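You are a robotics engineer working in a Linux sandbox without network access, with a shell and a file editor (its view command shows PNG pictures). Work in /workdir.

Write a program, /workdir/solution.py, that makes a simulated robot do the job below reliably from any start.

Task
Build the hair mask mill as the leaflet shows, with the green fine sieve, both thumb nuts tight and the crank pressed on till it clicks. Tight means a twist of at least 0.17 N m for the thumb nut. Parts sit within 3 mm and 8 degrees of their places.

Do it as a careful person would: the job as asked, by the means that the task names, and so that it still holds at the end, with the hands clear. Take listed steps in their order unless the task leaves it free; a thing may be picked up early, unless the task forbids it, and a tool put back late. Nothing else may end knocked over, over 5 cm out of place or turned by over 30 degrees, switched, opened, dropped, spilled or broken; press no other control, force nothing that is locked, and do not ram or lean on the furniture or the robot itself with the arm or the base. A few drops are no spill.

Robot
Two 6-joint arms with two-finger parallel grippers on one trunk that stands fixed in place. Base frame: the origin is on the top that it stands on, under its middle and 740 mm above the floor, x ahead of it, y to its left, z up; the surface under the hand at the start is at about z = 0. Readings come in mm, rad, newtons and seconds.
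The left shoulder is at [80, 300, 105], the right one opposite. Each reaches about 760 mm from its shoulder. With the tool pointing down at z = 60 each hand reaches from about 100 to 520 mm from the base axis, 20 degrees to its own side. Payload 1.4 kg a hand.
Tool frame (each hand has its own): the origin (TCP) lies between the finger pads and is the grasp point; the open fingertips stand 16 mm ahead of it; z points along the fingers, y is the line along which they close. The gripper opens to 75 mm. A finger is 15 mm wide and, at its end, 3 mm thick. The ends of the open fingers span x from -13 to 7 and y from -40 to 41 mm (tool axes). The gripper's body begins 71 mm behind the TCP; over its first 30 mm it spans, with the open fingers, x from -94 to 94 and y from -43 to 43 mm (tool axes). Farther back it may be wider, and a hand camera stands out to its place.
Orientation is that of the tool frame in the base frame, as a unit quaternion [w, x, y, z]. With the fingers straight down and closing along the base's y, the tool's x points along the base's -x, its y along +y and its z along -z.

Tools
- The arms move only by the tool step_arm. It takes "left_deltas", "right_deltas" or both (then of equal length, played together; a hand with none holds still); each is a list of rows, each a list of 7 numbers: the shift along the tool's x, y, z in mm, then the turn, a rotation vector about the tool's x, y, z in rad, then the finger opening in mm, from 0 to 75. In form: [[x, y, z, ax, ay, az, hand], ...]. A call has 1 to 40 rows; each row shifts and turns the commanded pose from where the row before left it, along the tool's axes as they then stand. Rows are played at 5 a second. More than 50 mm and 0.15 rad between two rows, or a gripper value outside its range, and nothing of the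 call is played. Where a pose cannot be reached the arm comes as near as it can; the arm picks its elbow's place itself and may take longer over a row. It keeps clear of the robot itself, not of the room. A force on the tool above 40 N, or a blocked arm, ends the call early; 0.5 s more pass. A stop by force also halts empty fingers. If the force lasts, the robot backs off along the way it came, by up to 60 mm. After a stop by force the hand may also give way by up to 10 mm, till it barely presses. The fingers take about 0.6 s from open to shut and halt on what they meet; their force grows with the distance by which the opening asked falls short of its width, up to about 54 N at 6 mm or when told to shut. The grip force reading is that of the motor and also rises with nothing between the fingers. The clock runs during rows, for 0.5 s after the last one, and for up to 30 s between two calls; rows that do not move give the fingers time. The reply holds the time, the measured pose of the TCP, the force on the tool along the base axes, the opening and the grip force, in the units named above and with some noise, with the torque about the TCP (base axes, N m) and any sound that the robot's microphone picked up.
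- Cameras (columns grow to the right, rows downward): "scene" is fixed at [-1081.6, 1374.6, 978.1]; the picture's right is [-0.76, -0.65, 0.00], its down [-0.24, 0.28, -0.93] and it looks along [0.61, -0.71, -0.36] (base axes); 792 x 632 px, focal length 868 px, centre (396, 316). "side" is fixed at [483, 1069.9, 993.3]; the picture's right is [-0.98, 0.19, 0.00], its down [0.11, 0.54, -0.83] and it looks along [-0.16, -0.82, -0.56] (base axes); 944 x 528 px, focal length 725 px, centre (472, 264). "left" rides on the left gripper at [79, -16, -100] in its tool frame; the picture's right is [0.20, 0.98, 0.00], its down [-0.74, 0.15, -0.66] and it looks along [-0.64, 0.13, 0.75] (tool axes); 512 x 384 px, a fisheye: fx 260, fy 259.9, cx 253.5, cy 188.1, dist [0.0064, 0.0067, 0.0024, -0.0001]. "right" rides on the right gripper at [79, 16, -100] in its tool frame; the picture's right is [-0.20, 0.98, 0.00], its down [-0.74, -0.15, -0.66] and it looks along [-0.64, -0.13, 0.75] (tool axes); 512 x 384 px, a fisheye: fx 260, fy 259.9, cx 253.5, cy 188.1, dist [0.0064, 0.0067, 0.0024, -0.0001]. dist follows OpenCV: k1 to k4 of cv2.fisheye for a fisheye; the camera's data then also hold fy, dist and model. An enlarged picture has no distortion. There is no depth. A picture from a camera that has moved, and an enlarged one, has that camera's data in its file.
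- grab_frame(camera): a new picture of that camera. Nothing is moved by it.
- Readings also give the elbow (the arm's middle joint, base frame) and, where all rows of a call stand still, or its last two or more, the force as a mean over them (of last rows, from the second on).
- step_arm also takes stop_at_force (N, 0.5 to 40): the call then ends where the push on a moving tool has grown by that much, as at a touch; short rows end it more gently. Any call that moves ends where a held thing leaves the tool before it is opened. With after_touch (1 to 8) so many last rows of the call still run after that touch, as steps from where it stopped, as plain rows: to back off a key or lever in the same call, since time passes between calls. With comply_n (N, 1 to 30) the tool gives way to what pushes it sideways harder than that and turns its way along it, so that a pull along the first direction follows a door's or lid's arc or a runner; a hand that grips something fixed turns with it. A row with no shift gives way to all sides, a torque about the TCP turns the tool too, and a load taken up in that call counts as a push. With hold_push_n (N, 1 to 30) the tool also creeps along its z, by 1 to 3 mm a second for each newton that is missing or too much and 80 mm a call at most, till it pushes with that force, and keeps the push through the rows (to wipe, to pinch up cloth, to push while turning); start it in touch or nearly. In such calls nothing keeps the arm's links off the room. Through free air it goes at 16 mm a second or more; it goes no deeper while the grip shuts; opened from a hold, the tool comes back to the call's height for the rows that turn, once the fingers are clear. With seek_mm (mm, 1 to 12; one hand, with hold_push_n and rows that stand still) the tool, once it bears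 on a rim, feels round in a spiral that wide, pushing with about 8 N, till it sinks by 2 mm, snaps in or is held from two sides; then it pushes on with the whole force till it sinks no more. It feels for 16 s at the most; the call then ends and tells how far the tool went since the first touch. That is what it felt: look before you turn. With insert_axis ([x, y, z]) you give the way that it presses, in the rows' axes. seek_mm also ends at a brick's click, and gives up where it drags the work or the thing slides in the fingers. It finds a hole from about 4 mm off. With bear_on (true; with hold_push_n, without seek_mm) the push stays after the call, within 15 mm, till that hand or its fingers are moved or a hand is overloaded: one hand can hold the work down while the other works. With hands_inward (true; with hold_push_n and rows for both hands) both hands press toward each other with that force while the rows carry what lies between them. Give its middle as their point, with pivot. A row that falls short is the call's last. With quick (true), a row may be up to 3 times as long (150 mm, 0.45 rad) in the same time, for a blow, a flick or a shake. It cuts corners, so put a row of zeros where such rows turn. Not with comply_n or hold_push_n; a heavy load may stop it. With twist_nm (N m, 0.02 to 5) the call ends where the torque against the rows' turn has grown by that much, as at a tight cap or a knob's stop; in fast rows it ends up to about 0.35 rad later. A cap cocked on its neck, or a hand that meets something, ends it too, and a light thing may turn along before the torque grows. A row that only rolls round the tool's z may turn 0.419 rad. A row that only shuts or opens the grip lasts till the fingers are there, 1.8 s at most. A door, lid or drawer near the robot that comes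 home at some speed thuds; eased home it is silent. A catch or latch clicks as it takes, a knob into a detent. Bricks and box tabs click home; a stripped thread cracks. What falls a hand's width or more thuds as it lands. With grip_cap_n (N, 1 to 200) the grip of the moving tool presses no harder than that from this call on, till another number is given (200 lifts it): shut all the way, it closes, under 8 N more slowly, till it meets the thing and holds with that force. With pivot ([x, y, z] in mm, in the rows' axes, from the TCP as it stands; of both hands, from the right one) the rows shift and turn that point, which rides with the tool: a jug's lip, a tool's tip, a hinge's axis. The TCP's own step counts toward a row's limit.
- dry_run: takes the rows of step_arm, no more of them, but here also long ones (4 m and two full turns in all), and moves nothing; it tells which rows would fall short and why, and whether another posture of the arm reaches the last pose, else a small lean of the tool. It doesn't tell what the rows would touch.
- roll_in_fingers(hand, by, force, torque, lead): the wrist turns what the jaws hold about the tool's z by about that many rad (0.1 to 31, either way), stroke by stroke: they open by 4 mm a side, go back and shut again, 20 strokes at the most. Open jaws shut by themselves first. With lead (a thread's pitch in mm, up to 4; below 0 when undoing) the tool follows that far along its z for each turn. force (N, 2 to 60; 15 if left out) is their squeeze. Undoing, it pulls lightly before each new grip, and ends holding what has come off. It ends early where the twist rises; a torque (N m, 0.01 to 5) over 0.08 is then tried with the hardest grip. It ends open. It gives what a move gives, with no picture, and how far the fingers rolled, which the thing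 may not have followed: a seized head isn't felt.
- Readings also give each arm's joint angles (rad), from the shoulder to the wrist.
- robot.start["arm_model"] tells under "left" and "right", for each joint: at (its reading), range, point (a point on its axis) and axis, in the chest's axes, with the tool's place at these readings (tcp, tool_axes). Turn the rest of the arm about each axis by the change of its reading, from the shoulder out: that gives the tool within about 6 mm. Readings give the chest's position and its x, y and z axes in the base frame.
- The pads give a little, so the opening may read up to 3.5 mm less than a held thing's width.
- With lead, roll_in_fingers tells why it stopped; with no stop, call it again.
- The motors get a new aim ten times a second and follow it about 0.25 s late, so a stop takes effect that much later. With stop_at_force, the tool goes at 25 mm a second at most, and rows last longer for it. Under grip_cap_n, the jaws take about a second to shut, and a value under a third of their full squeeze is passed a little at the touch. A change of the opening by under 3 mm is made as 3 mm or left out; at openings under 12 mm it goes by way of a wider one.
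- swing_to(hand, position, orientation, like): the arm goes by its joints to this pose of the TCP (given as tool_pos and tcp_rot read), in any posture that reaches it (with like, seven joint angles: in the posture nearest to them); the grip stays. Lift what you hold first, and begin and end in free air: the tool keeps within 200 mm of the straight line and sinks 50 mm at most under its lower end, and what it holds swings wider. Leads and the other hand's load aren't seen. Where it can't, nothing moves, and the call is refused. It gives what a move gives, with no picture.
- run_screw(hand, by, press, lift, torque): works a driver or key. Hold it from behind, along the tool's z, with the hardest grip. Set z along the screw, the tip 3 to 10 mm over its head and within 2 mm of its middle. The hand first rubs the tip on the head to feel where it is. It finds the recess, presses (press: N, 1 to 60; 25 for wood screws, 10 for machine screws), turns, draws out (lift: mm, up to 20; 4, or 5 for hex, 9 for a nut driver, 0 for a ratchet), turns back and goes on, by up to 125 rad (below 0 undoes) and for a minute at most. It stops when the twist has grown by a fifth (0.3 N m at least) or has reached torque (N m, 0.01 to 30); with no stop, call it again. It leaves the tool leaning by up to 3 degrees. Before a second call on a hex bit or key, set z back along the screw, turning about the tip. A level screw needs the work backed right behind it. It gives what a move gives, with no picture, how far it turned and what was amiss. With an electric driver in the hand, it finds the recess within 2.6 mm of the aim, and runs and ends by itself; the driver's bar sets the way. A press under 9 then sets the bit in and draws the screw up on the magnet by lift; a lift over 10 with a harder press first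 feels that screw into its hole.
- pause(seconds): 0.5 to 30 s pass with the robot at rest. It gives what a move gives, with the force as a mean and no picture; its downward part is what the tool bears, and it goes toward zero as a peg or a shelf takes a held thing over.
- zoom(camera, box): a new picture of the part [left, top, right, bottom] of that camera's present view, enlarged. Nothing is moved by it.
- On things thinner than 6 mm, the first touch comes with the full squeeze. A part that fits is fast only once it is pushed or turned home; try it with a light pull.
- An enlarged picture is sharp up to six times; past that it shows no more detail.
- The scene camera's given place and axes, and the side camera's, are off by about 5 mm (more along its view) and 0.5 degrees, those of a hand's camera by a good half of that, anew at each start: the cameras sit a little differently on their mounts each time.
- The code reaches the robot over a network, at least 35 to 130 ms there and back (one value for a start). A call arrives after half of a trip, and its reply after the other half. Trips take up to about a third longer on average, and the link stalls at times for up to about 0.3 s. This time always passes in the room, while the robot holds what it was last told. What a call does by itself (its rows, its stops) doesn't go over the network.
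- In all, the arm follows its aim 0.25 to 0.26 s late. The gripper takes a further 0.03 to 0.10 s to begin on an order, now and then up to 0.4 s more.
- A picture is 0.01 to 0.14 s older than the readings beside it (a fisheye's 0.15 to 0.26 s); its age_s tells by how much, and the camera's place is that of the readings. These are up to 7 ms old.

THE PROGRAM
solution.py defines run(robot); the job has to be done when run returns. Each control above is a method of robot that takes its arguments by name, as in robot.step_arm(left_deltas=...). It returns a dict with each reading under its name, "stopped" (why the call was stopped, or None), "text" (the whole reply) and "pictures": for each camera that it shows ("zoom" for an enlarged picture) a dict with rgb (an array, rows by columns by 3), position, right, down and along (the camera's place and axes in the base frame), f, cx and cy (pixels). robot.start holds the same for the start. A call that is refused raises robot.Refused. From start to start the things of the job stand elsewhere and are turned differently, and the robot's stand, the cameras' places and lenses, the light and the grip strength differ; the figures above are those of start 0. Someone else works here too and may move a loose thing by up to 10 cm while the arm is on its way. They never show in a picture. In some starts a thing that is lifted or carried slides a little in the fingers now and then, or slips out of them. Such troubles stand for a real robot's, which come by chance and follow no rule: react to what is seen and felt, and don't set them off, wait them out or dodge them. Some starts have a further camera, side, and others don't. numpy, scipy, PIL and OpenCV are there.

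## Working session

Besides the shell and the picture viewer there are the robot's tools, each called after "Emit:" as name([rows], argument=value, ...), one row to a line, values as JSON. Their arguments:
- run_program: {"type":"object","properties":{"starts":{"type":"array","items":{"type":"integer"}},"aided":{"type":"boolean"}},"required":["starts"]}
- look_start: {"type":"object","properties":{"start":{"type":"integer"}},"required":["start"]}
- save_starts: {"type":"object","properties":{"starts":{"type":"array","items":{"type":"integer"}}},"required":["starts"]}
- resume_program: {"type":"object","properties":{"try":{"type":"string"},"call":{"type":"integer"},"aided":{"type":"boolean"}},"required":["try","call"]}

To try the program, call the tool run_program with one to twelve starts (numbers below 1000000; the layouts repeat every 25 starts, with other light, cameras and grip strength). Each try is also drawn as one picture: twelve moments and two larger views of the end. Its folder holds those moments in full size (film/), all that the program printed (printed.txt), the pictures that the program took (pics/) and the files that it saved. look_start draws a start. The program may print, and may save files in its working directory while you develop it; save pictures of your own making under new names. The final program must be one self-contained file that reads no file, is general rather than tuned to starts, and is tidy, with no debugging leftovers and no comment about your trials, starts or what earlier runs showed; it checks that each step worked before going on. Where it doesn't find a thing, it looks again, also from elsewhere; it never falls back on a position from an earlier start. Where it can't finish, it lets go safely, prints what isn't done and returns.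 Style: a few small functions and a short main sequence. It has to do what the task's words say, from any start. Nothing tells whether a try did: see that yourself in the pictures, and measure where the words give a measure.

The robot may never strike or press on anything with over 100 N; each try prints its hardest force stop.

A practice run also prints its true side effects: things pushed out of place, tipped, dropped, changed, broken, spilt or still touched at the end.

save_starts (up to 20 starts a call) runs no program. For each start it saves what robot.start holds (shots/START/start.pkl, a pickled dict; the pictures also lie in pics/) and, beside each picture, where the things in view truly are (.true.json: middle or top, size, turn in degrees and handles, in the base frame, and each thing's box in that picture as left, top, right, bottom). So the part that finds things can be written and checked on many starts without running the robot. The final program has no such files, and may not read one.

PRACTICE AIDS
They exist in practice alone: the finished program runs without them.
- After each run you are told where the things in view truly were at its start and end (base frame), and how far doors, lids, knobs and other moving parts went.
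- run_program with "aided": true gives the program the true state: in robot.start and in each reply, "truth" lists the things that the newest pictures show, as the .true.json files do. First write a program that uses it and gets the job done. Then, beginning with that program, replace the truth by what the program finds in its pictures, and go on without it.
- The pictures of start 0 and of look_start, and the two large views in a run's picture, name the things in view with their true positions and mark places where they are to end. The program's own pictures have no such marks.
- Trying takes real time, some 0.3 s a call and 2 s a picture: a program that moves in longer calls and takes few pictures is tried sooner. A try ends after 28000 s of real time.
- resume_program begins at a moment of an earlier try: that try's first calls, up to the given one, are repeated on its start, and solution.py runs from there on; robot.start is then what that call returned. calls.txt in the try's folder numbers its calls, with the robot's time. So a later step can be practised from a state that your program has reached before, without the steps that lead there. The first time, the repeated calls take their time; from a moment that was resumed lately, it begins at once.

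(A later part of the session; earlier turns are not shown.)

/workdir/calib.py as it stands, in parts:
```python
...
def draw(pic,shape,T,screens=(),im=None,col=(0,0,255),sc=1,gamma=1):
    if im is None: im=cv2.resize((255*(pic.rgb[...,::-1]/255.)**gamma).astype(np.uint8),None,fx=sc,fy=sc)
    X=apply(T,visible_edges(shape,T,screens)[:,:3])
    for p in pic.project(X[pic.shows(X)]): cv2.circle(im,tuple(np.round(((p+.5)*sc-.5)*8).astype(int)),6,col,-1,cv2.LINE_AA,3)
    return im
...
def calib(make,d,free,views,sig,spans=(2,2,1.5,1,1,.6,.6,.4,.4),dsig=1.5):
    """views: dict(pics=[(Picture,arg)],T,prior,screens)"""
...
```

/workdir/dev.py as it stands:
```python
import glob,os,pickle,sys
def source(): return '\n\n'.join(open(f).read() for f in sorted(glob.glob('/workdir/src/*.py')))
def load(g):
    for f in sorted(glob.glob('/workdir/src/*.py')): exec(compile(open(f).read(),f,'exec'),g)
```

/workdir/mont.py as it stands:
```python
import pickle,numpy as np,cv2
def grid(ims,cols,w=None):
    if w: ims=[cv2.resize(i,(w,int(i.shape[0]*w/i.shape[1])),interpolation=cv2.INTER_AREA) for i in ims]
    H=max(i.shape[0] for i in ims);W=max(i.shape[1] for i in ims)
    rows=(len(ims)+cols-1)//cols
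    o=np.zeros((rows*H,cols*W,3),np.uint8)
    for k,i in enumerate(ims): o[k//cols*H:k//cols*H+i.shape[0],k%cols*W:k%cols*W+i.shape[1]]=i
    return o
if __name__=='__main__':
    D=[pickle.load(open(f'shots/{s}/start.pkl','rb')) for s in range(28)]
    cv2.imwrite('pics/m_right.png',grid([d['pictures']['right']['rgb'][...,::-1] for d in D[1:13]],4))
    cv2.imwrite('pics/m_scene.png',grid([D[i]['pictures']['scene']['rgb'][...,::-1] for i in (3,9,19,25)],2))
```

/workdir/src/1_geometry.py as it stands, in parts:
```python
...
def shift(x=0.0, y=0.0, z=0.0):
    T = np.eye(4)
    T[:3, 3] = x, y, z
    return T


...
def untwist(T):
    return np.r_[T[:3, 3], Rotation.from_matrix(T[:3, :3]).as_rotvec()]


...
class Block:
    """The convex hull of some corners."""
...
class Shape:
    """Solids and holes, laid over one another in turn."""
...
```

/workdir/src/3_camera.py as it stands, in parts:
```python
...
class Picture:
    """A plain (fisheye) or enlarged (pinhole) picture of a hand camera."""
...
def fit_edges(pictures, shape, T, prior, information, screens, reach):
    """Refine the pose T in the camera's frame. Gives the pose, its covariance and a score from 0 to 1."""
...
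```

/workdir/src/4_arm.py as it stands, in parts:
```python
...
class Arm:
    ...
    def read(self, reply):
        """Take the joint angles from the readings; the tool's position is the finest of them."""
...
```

View /workdir/pics/a.png

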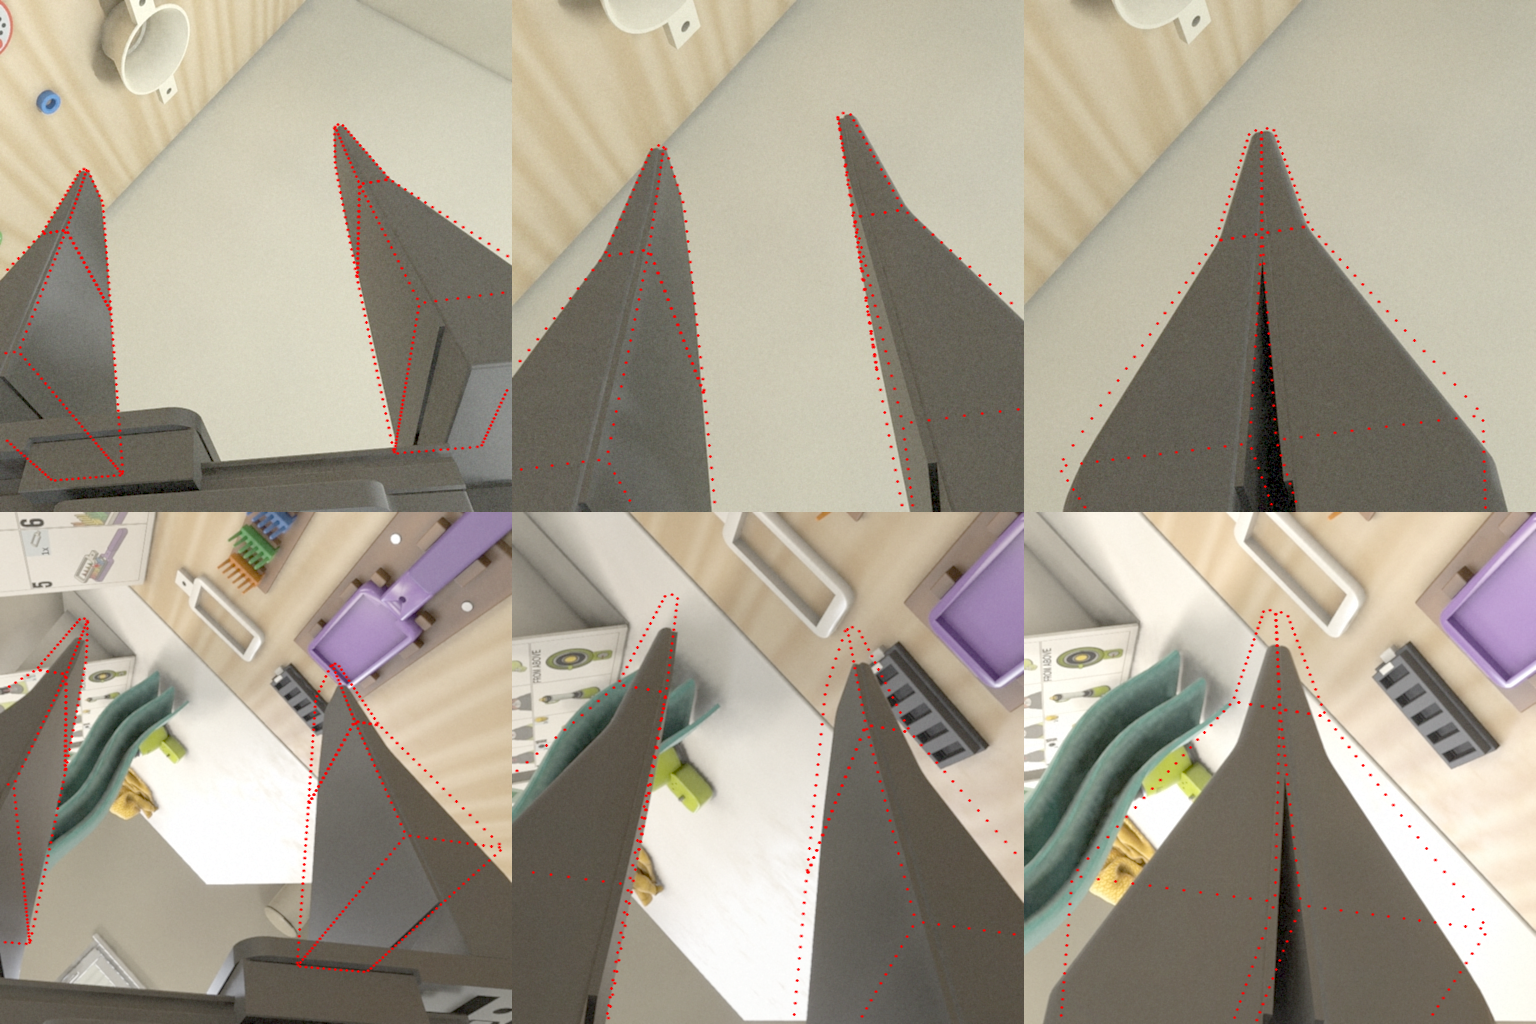

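```bash
cd /workdir && cat > c_finger.py <<'EOF'
from calib import *
def make(d,w):
    g=type('d',(),d);S=[]
    for s in (1,-1):
        sec=[box(xs,[s*(w/2+u) for u in us],[z]) for xs,us,z in (((g.b0,g.f0),(0,g.t0),g.z0),((g.b1,g.f1),(0,g.t1),g.z1),((g.b2,g.f2),(g.i2,g.t2),g.z2))]
        S+=[Block(sec[0]+sec[1]),Block(sec[1]+sec[2])]
    return Shape(*S)
d=dict(b0=-7,f0=7,t0=1.8,z0=16,b1=-28,f1=7,t1=6.5,z1=-12,b2=-62,f2=7,i2=1.5,t2=24,z2=-52)
views=[]
for s in (3,12,21,9):
    L=pickle.load(open(f'runs/013_start{s}/log.pkl','rb'))
    for side in (-1,1):
        F=[l for l in L if l['tag']=='finger' and l['side']==side];T=inv(F[0]['mount'])
        views.append(dict(pics=[(Picture(l['data']),round(l['w'],1)) for l in F],T=T,prior=T))
def show(ix): cv2.imwrite('pics/a.png',grid([draw(p,make(d,w),views[i]['T'],gamma=.55) for i in ix for p,w in views[i]['pics']],3))
if __name__=='__main__':
    W=np.diag(1/np.array([3,3,3,.006,.006,.006])**2)
    for v in views:
        p,w=v['pics'][2]
        R=[fit_edges([p],make(d,w),v['prior']@shift(0,y,z),v['prior'],W,(),3) for z in (-6,-2,2,6) for y in (-2,2)]
        print(np.array([r[2] for r in R]),[w for p,w in v['pics']])
        v['T']=max(R,key=lambda r:r[2])[0]
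    for v in views: print(untwist(inv(v['prior'])@v['T'])*[1,1,1,57,57,57])
    calib(make,d,['b0','t0','b1','f1','t1','z1','b2','f2','i2','t2'],views,[3,3,3,.006,.006,.006],dsig=3)
    for v in views: print(untwist(inv(v['prior'])@v['T'])*[1,1,1,57,57,57])
    show((2,3))
EOF
python3 c_finger.py
```

```text
[0.18 0.42 0.19 0.42 0.14 0.42 0.13 0.42] [75.0, 30.5, 0.0]
[0.44 0.45 0.45 0.44 0.44 0.44 0.44 0.44] [75.0, 30.2, 0.0]
[0.41 0.41 0.41 0.41 0.41 0.41 0.41 0.41] [74.9, 29.4, 0.0]
[0.17 0.4  0.13 0.41 0.14 0.4  0.14 0.4 ] [74.9, 30.1, 0.0]
[0.41 0.41 0.41 0.41 0.41 0.41 0.41 0.41] [75.1, 30.4, 0.0]
[0.14 0.46 0.11 0.45 0.11 0.46 0.11 0.45] [75.1, 29.5, 0.0]
[0.45 0.44 0.44 0.45 0.45 0.45 0.45 0.45] [75.0, 29.4, 0.0]
[0.39 0.39 0.38 0.38 0.39 0.39 0.25 0.39] [75.0, 30.2, 0.0]
[ 0.45  2.58 -1.81 -0.14  0.08  0.01]
[-0.56  0.54 -2.67  0.2   0.09  0.04]
[ 0.09  2.24 -1.28 -0.14  0.07 -0.01]
[ 0.13  1.71 -2.75  0.12  0.14  0.02]
[ 1.2  -0.75 -1.06 -0.01  0.19 -0.02]
[ 0.59  2.9  -3.27  0.13  0.07  0.02]
[-0.1  -0.74 -0.    0.08  0.09 -0.03]
[-0.43 -0.76 -1.17  0.19  0.02 -0.04]
scores [0.41 0.39 0.37 0.37 0.39 0.39 0.37 0.39]
b0=-5.46(0.31) t0=3.00(0.08) b1=-20.88(0.22) f1=7.33(0.12) t1=4.90(0.08) z1=-3.14(0.18) b2=-67.41(0.34) f2=6.59(0.17) i2=3.62(0.05) t2=23.65(0.10)
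[-0.58  2.31 -0.83 -0.16  0.09 -0.05]
[ 0.78  0.25 -5.48  0.3   0.02 -0.12]
[-0.86  2.01 -0.31 -0.12  0.09 -0.17]
[ 1.79  1.35 -6.03  0.1  -0.14  0.04]
[ 2.12 -0.55 -3.1   0.03  0.08  0.05]
[-0.5   3.24 -1.85  0.17  0.24 -0.07]
[-1.45 -1.12  1.52  0.17  0.18  0.02]
[ 0.43 -0.9  -2.98  0.3  -0.21 -0.06]
```

View /workdir/pics/a.png

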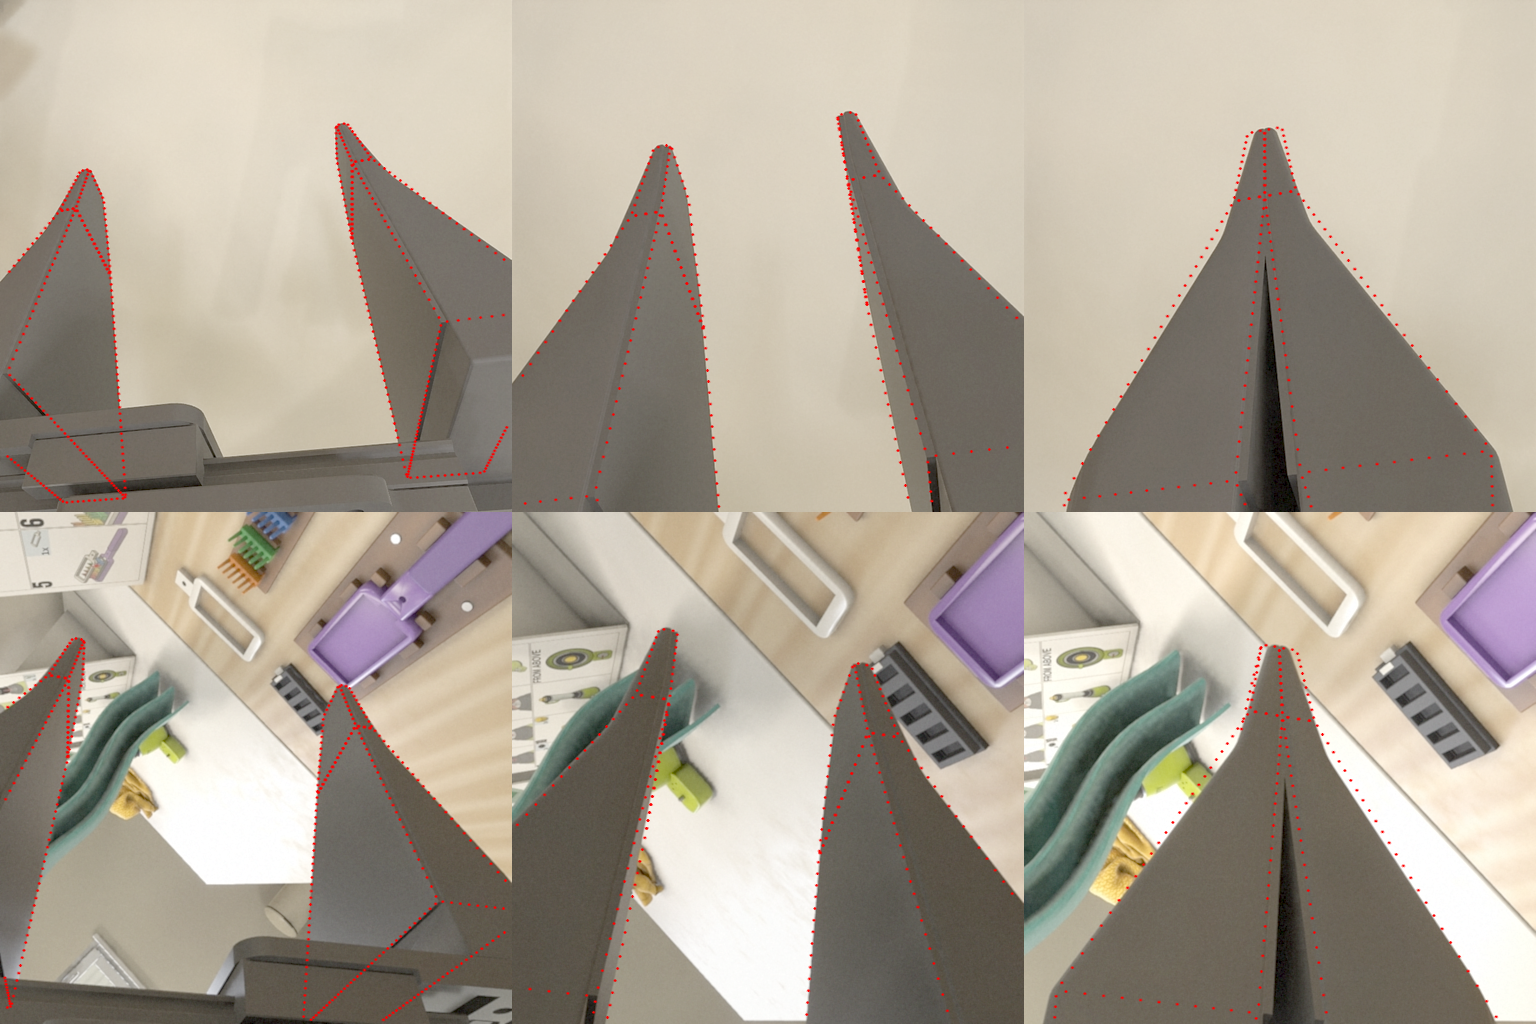

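```bash
cd /workdir && cat > c_finger.py <<'EOF'
from calib import *
def make(d,w):
    g=type('d',(),d);S=[]
    for s in (1,-1):
        sec=[box(xs,[s*(w/2+u) for u in us],[z]) for xs,us,z in (((g.b0,g.f),(g.i0,g.t0),g.z0),((g.b1,g.f),(g.i0,g.t1),g.z1),((g.b2,g.f),(g.i2,g.t2),g.z2))]
        S+=[Block(sec[0]+sec[1]),Block(sec[1]+sec[2])]
    return Shape(*S)
d=dict(b0=-7,f=7,i0=0,t0=2.5,z0=16,b1=-28,t1=6.5,z1=-11,b2=-66,i2=2.5,t2=24,z2=-52)
views=[]
for s in (3,12,21,9):
    L=pickle.load(open(f'runs/013_start{s}/log.pkl','rb'))
    for side in (-1,1):
        F=[l for l in L if l['tag']=='finger' and l['side']==side][:2];T=inv(F[0]['mount'])
        views.append(dict(pics=[(Picture(l['data']),round(l['w'],1)) for l in F],T=T,prior=T))
for s in (5,11,14,22):
    L=pickle.load(open(f'runs/014_start{s}/log.pkl','rb'))
    for side in (-1,1):
        F=[l for l in L if l['tag']=='finger' and l['side']==side][:2];T=inv(F[0]['mount'])
        views.append(dict(pics=[(Picture(l['data']),round(l['w'],1)) for l in F],T=T,prior=T))
def show(ix): cv2.imwrite('pics/a.png',grid([draw(p,make(d,w),views[i]['T'],gamma=.55) for i in ix for p,w in views[i]['pics']],3))
if __name__=='__main__':
    W=np.diag(1/np.array([2,2,2,.004,.004,.004])**2)
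    for v in views:
        p,w=v['pics'][0]
        R=[fit_edges([p],make(d,w),v['prior']@shift(0,y,z),v['prior'],W,(),3) for z in (-4,0,4) for y in (-2,2)]
        v['T']=max(R,key=lambda r:r[2])[0]
    E=np.array([untwist(inv(v['prior'])@v['T'])*[1,1,1,57,57,57] for v in views]);print(E.mean(0),E.std(0))
    for k in range(3):
        calib(make,d,['b0','i0','t0','b1','f','t1','z1','b2','i2','t2','z0'],views,[1.6,1.6,1.6,.004,.004,.004],dsig=2,spans=(1.5,1,.6,.5,.4))
        E=np.array([untwist(inv(v['prior'])@v['T'])*[1,1,1,57,57,57] for v in views]);print(E.mean(0),E.std(0))
    print(E)
    show((2,3,9,12))
EOF
python3 c_finger.py
```

```text
[ 1.54  0.35 -3.07  0.   -0.2   0.02] [1.75 1.7  2.3  0.17 0.07 0.1 ]
scores [0.44 0.42 0.44 0.44 0.45 0.43 0.44 0.43 0.5  0.48 0.51 0.48 0.46 0.22 0.48 0.49]
b0=-5.94(0.43) i0=0.36(0.03) t0=2.99(0.07) b1=-24.30(0.41) f=6.89(0.38) t1=6.79(0.07) z1=-6.32(0.15) b2=-67.72(0.48) i2=3.78(0.05) t2=24.63(0.13) z0=17.56(0.14)
[ 0.12  0.26 -2.32 -0.01 -0.06 -0.  ] [1.83 1.72 2.74 0.17 0.09 0.12]
scores [0.48 0.46 0.47 0.47 0.49 0.46 0.47 0.47 0.52 0.52 0.54 0.52 0.5  0.23 0.53 0.53]
b0=-5.40(0.43) i0=0.28(0.03) t0=2.92(0.07) b1=-21.29(0.41) f=6.89(0.38) t1=6.15(0.07) z1=-2.13(0.15) b2=-67.55(0.47) i2=3.68(0.05) t2=23.37(0.15) z0=17.55(0.13)
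[ 0.15  0.29 -2.45 -0.   -0.05  0.02] [1.82 1.74 2.76 0.14 0.08 0.11]
scores [0.52 0.49 0.5  0.51 0.51 0.5  0.48 0.51 0.56 0.55 0.59 0.53 0.55 0.24 0.56 0.56]
b0=-4.63(0.44) i0=0.15(0.03) t0=2.96(0.07) b1=-17.73(0.41) f=6.87(0.38) t1=5.31(0.07) z1=2.43(0.15) b2=-67.47(0.45) i2=3.60(0.05) t2=22.13(0.15) z0=17.35(0.12)
[ 0.18  0.32 -2.51  0.01 -0.03  0.03] [1.82 1.76 2.76 0.14 0.07 0.11]
[[-0.94  2.2  -0.92 -0.1   0.02 -0.05]
 [ 0.38  0.44 -5.45  0.21 -0.05 -0.05]
 [-1.21  1.91 -0.44 -0.06  0.   -0.17]
 [ 1.43  1.5  -6.04  0.02 -0.18  0.07]
 [ 1.8  -0.72 -3.37  0.01  0.04 -0.03]
 [-0.9   3.41 -2.24  0.08  0.05 -0.02]
 [-1.82 -1.25  1.22  0.14  0.01 -0.02]
 [ 0.12 -0.77 -3.34  0.28 -0.15 -0.02]
 [-3.08 -3.63  4.33 -0.2   0.    0.05]
 [ 0.01 -1.57 -2.16 -0.11 -0.13  0.08]
 [-1.61  0.1   0.09 -0.17  0.    0.22]
 [-0.72 -0.9  -5.22 -0.12  0.06  0.28]
 [ 3.84  0.51 -5.74  0.19 -0.07  0.03]
 [ 0.21  2.28 -2.47 -0.08  0.05  0.1 ]
 [ 2.46  2.   -3.46  0.04 -0.03 -0.07]
 [ 2.83 -0.47 -5.02  0.03 -0.12  0.08]]
```

View /workdir/pics/a.png

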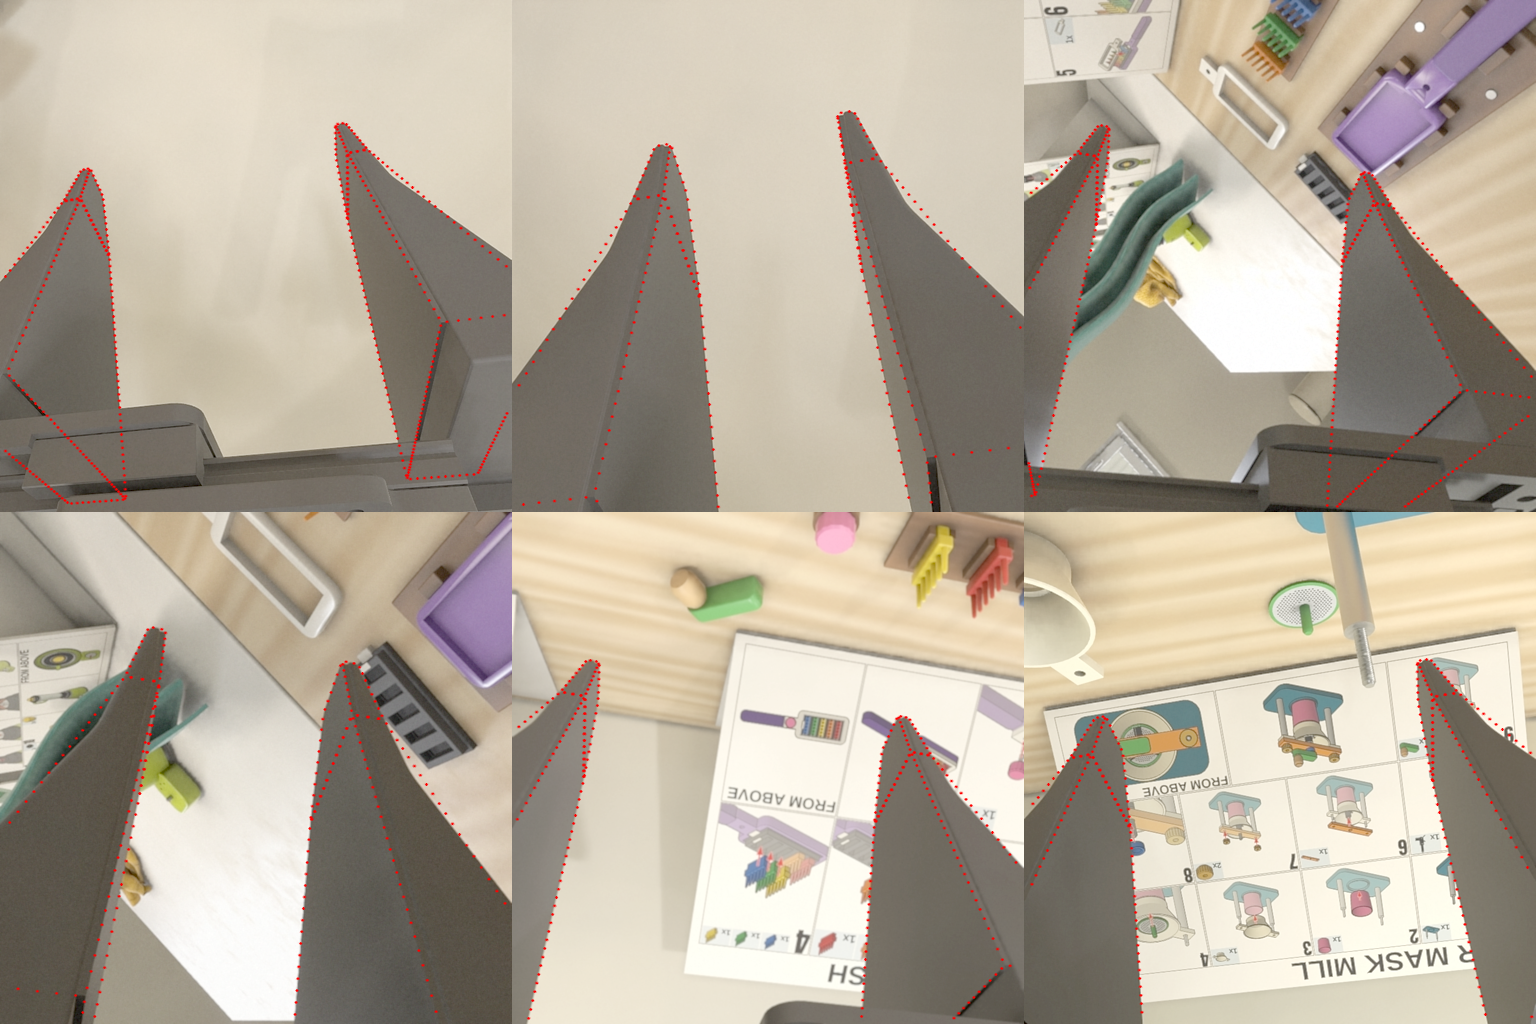

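```bash
cd /workdir && python3 - <<'EOF'
s=open('c_finger.py').read()
a=s.index('def make');b=s.index('views=[]')
s=s[:a]+'''def make(d,w):
    g=type('d',(),d);S=[]
    b1=np.interp(g.z1,[g.z2,g.za],[g.b2,g.ba]);ta=np.interp(g.za,[g.z1,g.z0],[g.t1,g.t0])
    for s in (1,-1):
        sec=[box(xs,[s*(w/2+u) for u in us],[z]) for xs,us,z in (((g.b0,g.f),(g.i0,g.t0),g.z0),((g.ba,g.f),(g.i0,ta),g.za),((b1,g.f),(g.i0,g.t1),g.z1),((g.b2,g.f),(g.i2,g.t2),g.z2))]
        S+=[Block(sec[0]+sec[1]+sec[2]),Block(sec[2]+sec[3])]
    return Shape(*S)
d=dict(b0=-4,f=7,i0=0.2,t0=2.8,z0=15,ba=-13,za=5,t1=6.5,z1=-12,b2=-67.5,i2=3.6,t2=25,z2=-54.5)
'''+s[b:]
s=s.replace("['b0','i0','t0','b1','f','t1','z1','b2','i2','t2','z0']","['b0','i0','t0','ba','t1','b2','i2','t2','z0']").replace("range(3):","range(2):").replace("    print(E)\n","")
s=s.replace("show((2,3,9,12))","show((2,3,13,12))")
open('c_finger.py','w').write(s)
EOF
python3 c_finger.py
```

```text
[ 0.88  0.38 -0.48 -0.08 -0.12  0.07] [1.76 1.7  2.48 0.12 0.07 0.11]
scores [0.45 0.43 0.45 0.41 0.44 0.4  0.44 0.45 0.48 0.45 0.51 0.48 0.46 0.23 0.47 0.48]
b0=-5.68(0.22) i0=0.26(0.03) t0=2.88(0.06) ba=-8.01(0.30) t1=7.53(0.06) b2=-70.87(0.31) i2=4.63(0.06) t2=25.07(0.13) z0=14.66(0.12)
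[ 0.02  0.28  0.35 -0.03 -0.04 -0.01] [1.79 1.72 2.61 0.13 0.06 0.11]
scores [0.45 0.43 0.45 0.42 0.44 0.4  0.44 0.45 0.48 0.45 0.51 0.49 0.46 0.23 0.48 0.49]
b0=-5.75(0.22) i0=0.25(0.03) t0=2.89(0.06) ba=-7.62(0.30) t1=7.50(0.06) b2=-71.26(0.31) i2=4.68(0.06) t2=25.04(0.13) z0=14.56(0.12)
[ 0.03  0.27  0.4  -0.04 -0.04 -0.01] [1.79 1.72 2.62 0.14 0.06 0.11]
```

View /workdir/pics/a.png

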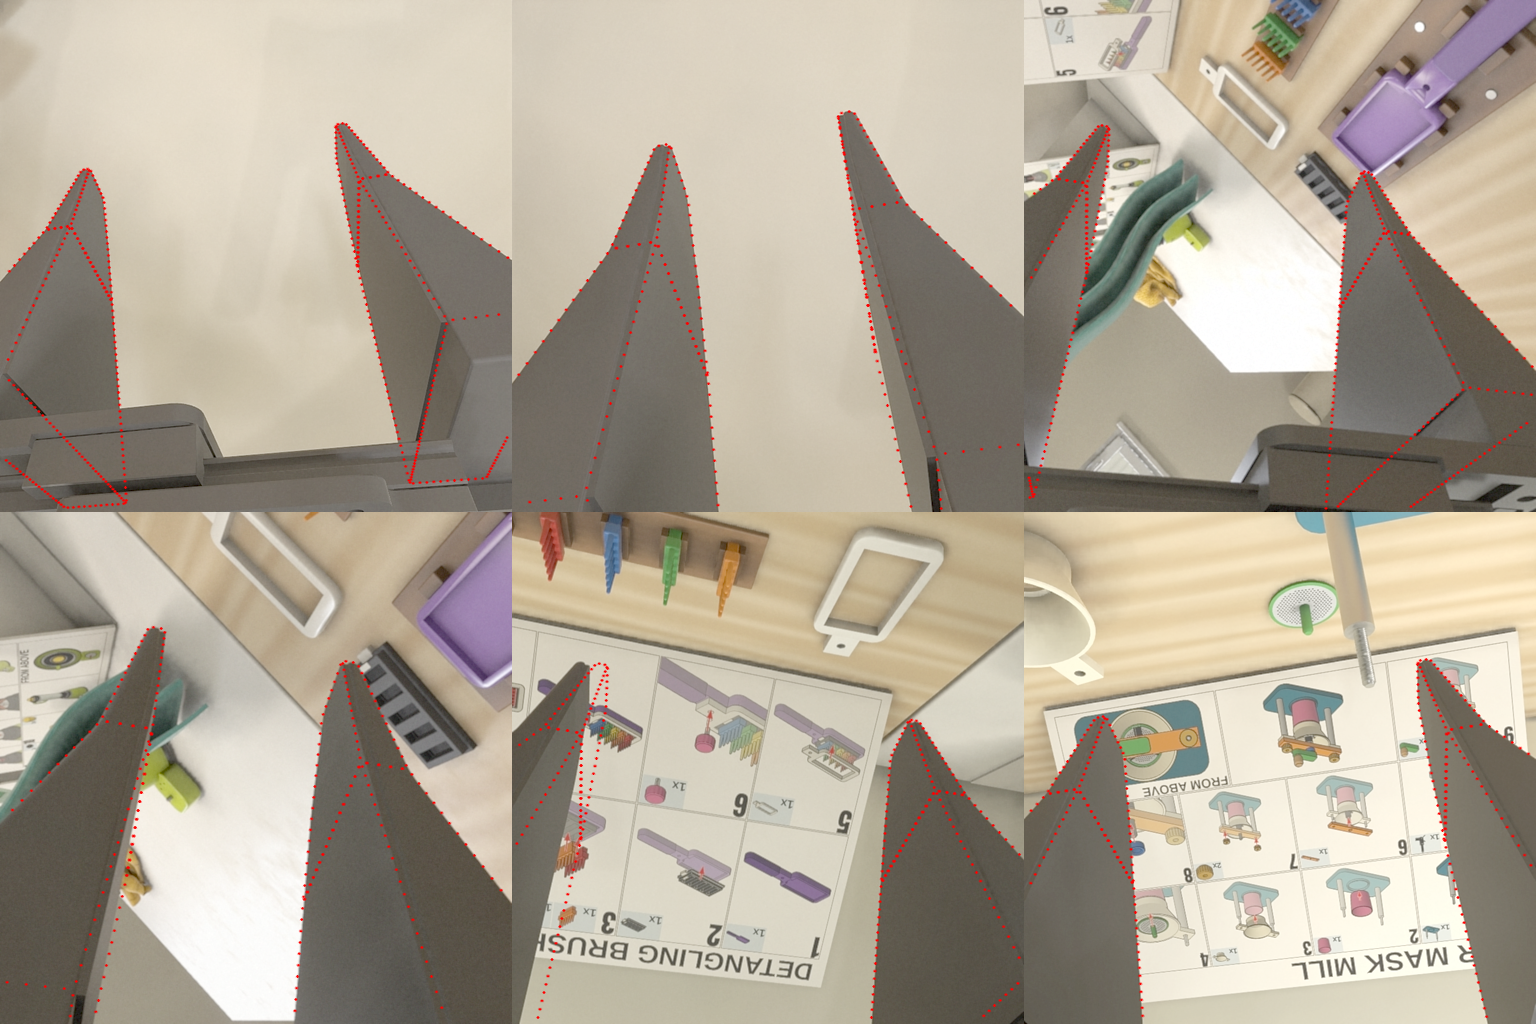

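```bash
cd /workdir
cat cal.py | head -60; python3 - <<'EOF'
import pickle,cv2
from mont import grid
L=pickle.load(open('runs/007_start1/log.pkl','rb'))
print(type(L[1]),L[1].keys() if isinstance(L[1],dict) else len(L[1]))
EOF
```

```text
from geo import *; from mont import grid; import pickle,time
def calib(name,views,free,rounds=4,reach0=4,others=None):
    """views: list of [pics,T]"""
    d=dict(DIM[name]);base=make(name)
    for rd in range(rounds):
        S=make(name,d,base);Ds=[make(name,{**d,k:d[k]+.02},base).E[:,:3]-S.E[:,:3] for k in free]
        nv=len(views);N=6*nv+len(free);A=[];b=[];sc=[]
        for v,view in enumerate(views):
            pics,T=view[:2]
            T,s,H,keep=fit(pics,S,T,[10,10,10,.08,.08,.08],reach=reach0 if rd<2 else 2,ret=True,others=view[2] if len(view)>2 else ());view[1]=T;sc.append(round(float(s),2))
            for pic,ix,u,n,c,px in keep:
                if rd<rounds//2:
                    ix,u0,n=outline(pic,S,T,ix);px=np.linalg.norm(project(pic,app(T,S.E[ix,:3])+[.1,0,0])-u0,axis=1)*10
                    G,at=peaks(pic,u0,n,int(px.max()*3)+3);w=G*np.exp(-.5*(at/(px[:,None]*(1.5 if rd==0 else .8)))**2);k=w.argmax(1);i=np.arange(len(k));c=w[i,k];u=u0+n*at[i,k][:,None]
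                X=S.E[ix,:3];f=lambda T,X:((project(pic,app(T,X))-u)*n).sum(1)
                e=f(T,X);J=np.zeros((len(e),N))
                for j in range(6): J[:,6*v+j]=(f(T@twist(np.eye(6)[j]*1e-3),X)-e)*1e3
                for j,D in enumerate(Ds): J[:,6*nv+j]=(f(T,X+D[ix])-e)/.02
                w=np.sqrt(c)/np.maximum(1,.15*px);A.append(J*w[:,None]);b.append(-e*w)
        A=np.concatenate(A);b=np.concatenate(b);H=A.T@A+np.diag(np.r_[np.tile([.01,.01,.01,100,100,100],nv),np.ones(len(free))*.5]);x=np.linalg.solve(H,A.T@b)
        for v in range(nv): views[v][1]=views[v][1]@twist(x[6*v:6*v+6])
        for j,k in enumerate(free): d[k]+=x[6*nv+j]
    sd=np.sqrt(np.diag(np.linalg.inv(H)))[6*nv:]*.5
    print(name,sc,' '.join(f'{k}={d[k]:.2f}({s:.2f})' for k,s in zip(free,sd)))
    S=make(name,d);return [draw(p,S,v[1]) for v in views for p in v[0]]
if __name__=='__main__':
    from t1 import L,W
    DIM['sieve'].update(r=26,ri=23.6,pr=3.7,top=26.5);DIM['paddle'].update(hh=37.5);DIM['hopper'].update(ew=11,r2=45,ri=42,l0=22,h=45,ez=38);DIM['ring'].update(r=10.25,ri=5.5,rc=6.3,ch=.5)
    F=dict(hopper=([1],[3],[5],[7],'r0 z1 r1 r2 ri h ew ez px hr l0 l1 lz'),sieve=([9],[11],[13],[15],'ri h pr top ch'),ring=([17],[19],[21],[23],'h ri rc ch'),paddle=([25],[27],[29],[31],'hr hh sr'),cup=([33],[37],[39],'r0 h ri'),
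       stand=([41,42,43],[45,46,47],[49,50,51],[73,74,75],[77,78,79],[81,82,83],'b c h ro ri rh px pr ph sr top ch'),bar=([67],[69],[71],'b h px hr cr'),nut=([53],'h ri'))
    ims={}
    for name,f in F.items():
        views=[]
        for g in f[:-1]:
            l=L[g[0]];n,p,y=W[l['tag']];S=make(n);pic=l['pic'];T0=inv(cam_read(pic))@pose(Rz(np.radians(y)),p)
            if n=='stand' and l['hand']=='right': T0=T0@twist([25,-3,-10,-.07,-.07,-.01])
            if n=='cup': T0=T0@twist([14,-23,-2,-.06,0,-.05])
            T,s=slide(pic,S,T0,25);T=fit([pic],S,T,[10,10,10,.08,.08,.08],reach=6)[0];views.append([[L[i]['pic'] for i in g],T])
        ims[name]=calib(name,views,f[-1].split(),8)
    cv2.imwrite('pics/a.png',grid([ims['hopper'][1],ims['hopper'][3],ims['sieve'][3],ims['paddle'][2],ims['stand'][1],ims['stand'][7],ims['stand'][14],ims['stand'][15]],4))
<class 'dict'> dict_keys(['tag', 'hand', 'pic', 'r', 'cp', 'cR'])
```

```bash
cd /workdir && python3 - <<'EOF'
import pickle,cv2
from mont import grid
L=pickle.load(open('runs/007_start1/log.pkl','rb'))
print(L[1]['pic'].keys())
cv2.imwrite('pics/a.png',grid([L[i]['pic']['rgb'][...,::-1] for i in (1,3,25,27,29,31,53,55,61,63,65,57)],4,w=420))
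EOF
cat t1.py | head -20; grep -n "def cam_read" -A6 base.py vis.py
```

```text
dict_keys(['position', 'right', 'down', 'along', 'f', 'cx', 'cy', 'age_s', 'rgb'])
from geo import *; from mont import grid; import pickle,time
L=pickle.load(open('runs/007_start1/log.pkl','rb'))
W={'mill hopper':('hopper',[411,-319,0],153),'fine sieve':('sieve',[380,-202,0],0),'spacer ring':('ring',[227,-294,0],0),'mill paddle':('paddle',[147,-426,0],0),'catch cup':('cup',[136,-164,0],0),'stand':('stand',[331,-2,0],-90),'bridge bar':('bar',[205,150,0],-160),'thumb nut':('nut',[344,241,0],0)}
if __name__=='__main__':
  ims=[]
  for i in (1,7,15,23,29,39,45,49,53,69,73,81):
    l=L[i];n,p,y=W[l['tag']];S=make(n);pic=l['pic'];T0=inv(cam_read(pic))@pose(Rz(np.radians(y)),p)
    t=time.time();T,s=slide(pic,S,T0,25);T,sc,H=fit([pic],S,T,[10,10,10,.08,.08,.08],reach=6);T,sc,H=fit([pic],S,T,[10,10,10,.08,.08,.08])
    print(i,n,round(s,2),round(sc,2),np.round(untwist(inv(T0)@T)*[1,1,1,57,57,57],1),round(time.time()-t,2))
    ims.append(draw(pic,S,T))
  cv2.imwrite('pics/a.png',grid(ims,4))
vis.py:76:def cam_read(pic): return pose(np.c_[pic['right'],pic['down'],pic['along']],pic['position'])
vis.py-77-def prep(pic):
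vis.py-78-    if 'log' not in pic:
vis.py-79-        im=cv2.GaussianBlur(pic['rgb'].astype(np.float32),(0,0),1.0);m=im.mean(2,keepdims=True)
vis.py-80-        pic['log']=(m+2*(im-m)).astype(np.float32)
vis.py-81-    return pic['log']
vis.py-82-def sample(im,u): return cv2.remap(im,u[...,0].astype(np.float32),u[...,1].astype(np.float32),cv2.INTER_LINEAR,borderMode=cv2.BORDER_REPLICATE)
```

View /workdir/pics/a.png

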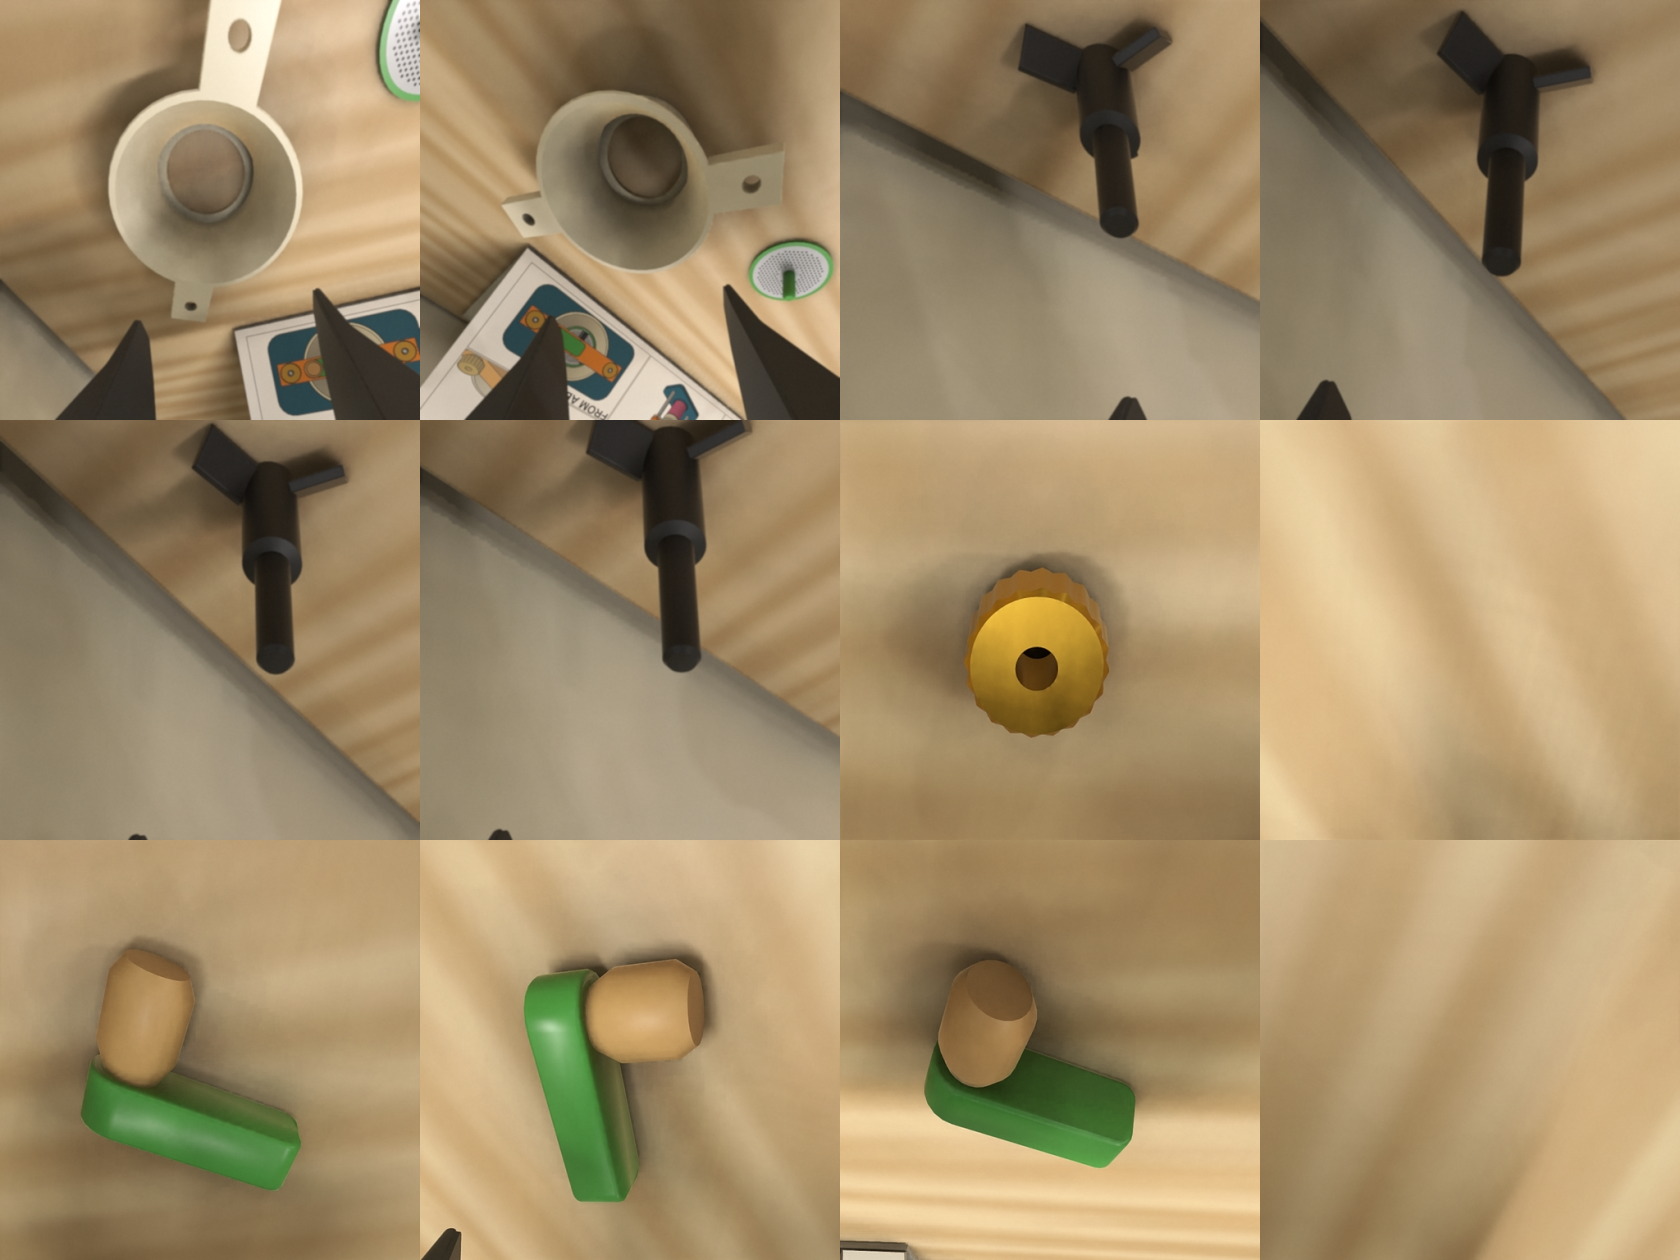

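```bash
cd /workdir && python3 - <<'EOF'
import pickle,cv2
from mont import grid
L=pickle.load(open('runs/014_start11/log.pkl','rb'))
S=[l for l in L if l['tag']=='survey']
cv2.imwrite('pics/a.png',grid([l['data']['rgb'][...,::-1] for l in S],4,w=480))
print(S[0]['truth'][:3])
EOF
```

```text
[{'name': 'catch cup', 'centre': [425.0, -405.0, 29.0], 'size': [58.0, 57.0, 58.0], 'yaw': -35.0, 'tilt': 0, 'foot_top_z': [0.0, 58.0]}, {'name': 'mill hopper', 'centre': [205.0, -86.0, 23.0], 'size': [144.0, 91.0, 46.0], 'yaw': 88.0, 'tilt': 0, 'foot_top_z': [0.0, 46.0]}, {'name': 'fine sieve', 'centre': [302.0, 90.0, 13.0], 'size': [52.0, 52.0, 26.0], 'yaw': 179.0, 'tilt': 0, 'foot_top_z': [0.0, 26.0]}]
```

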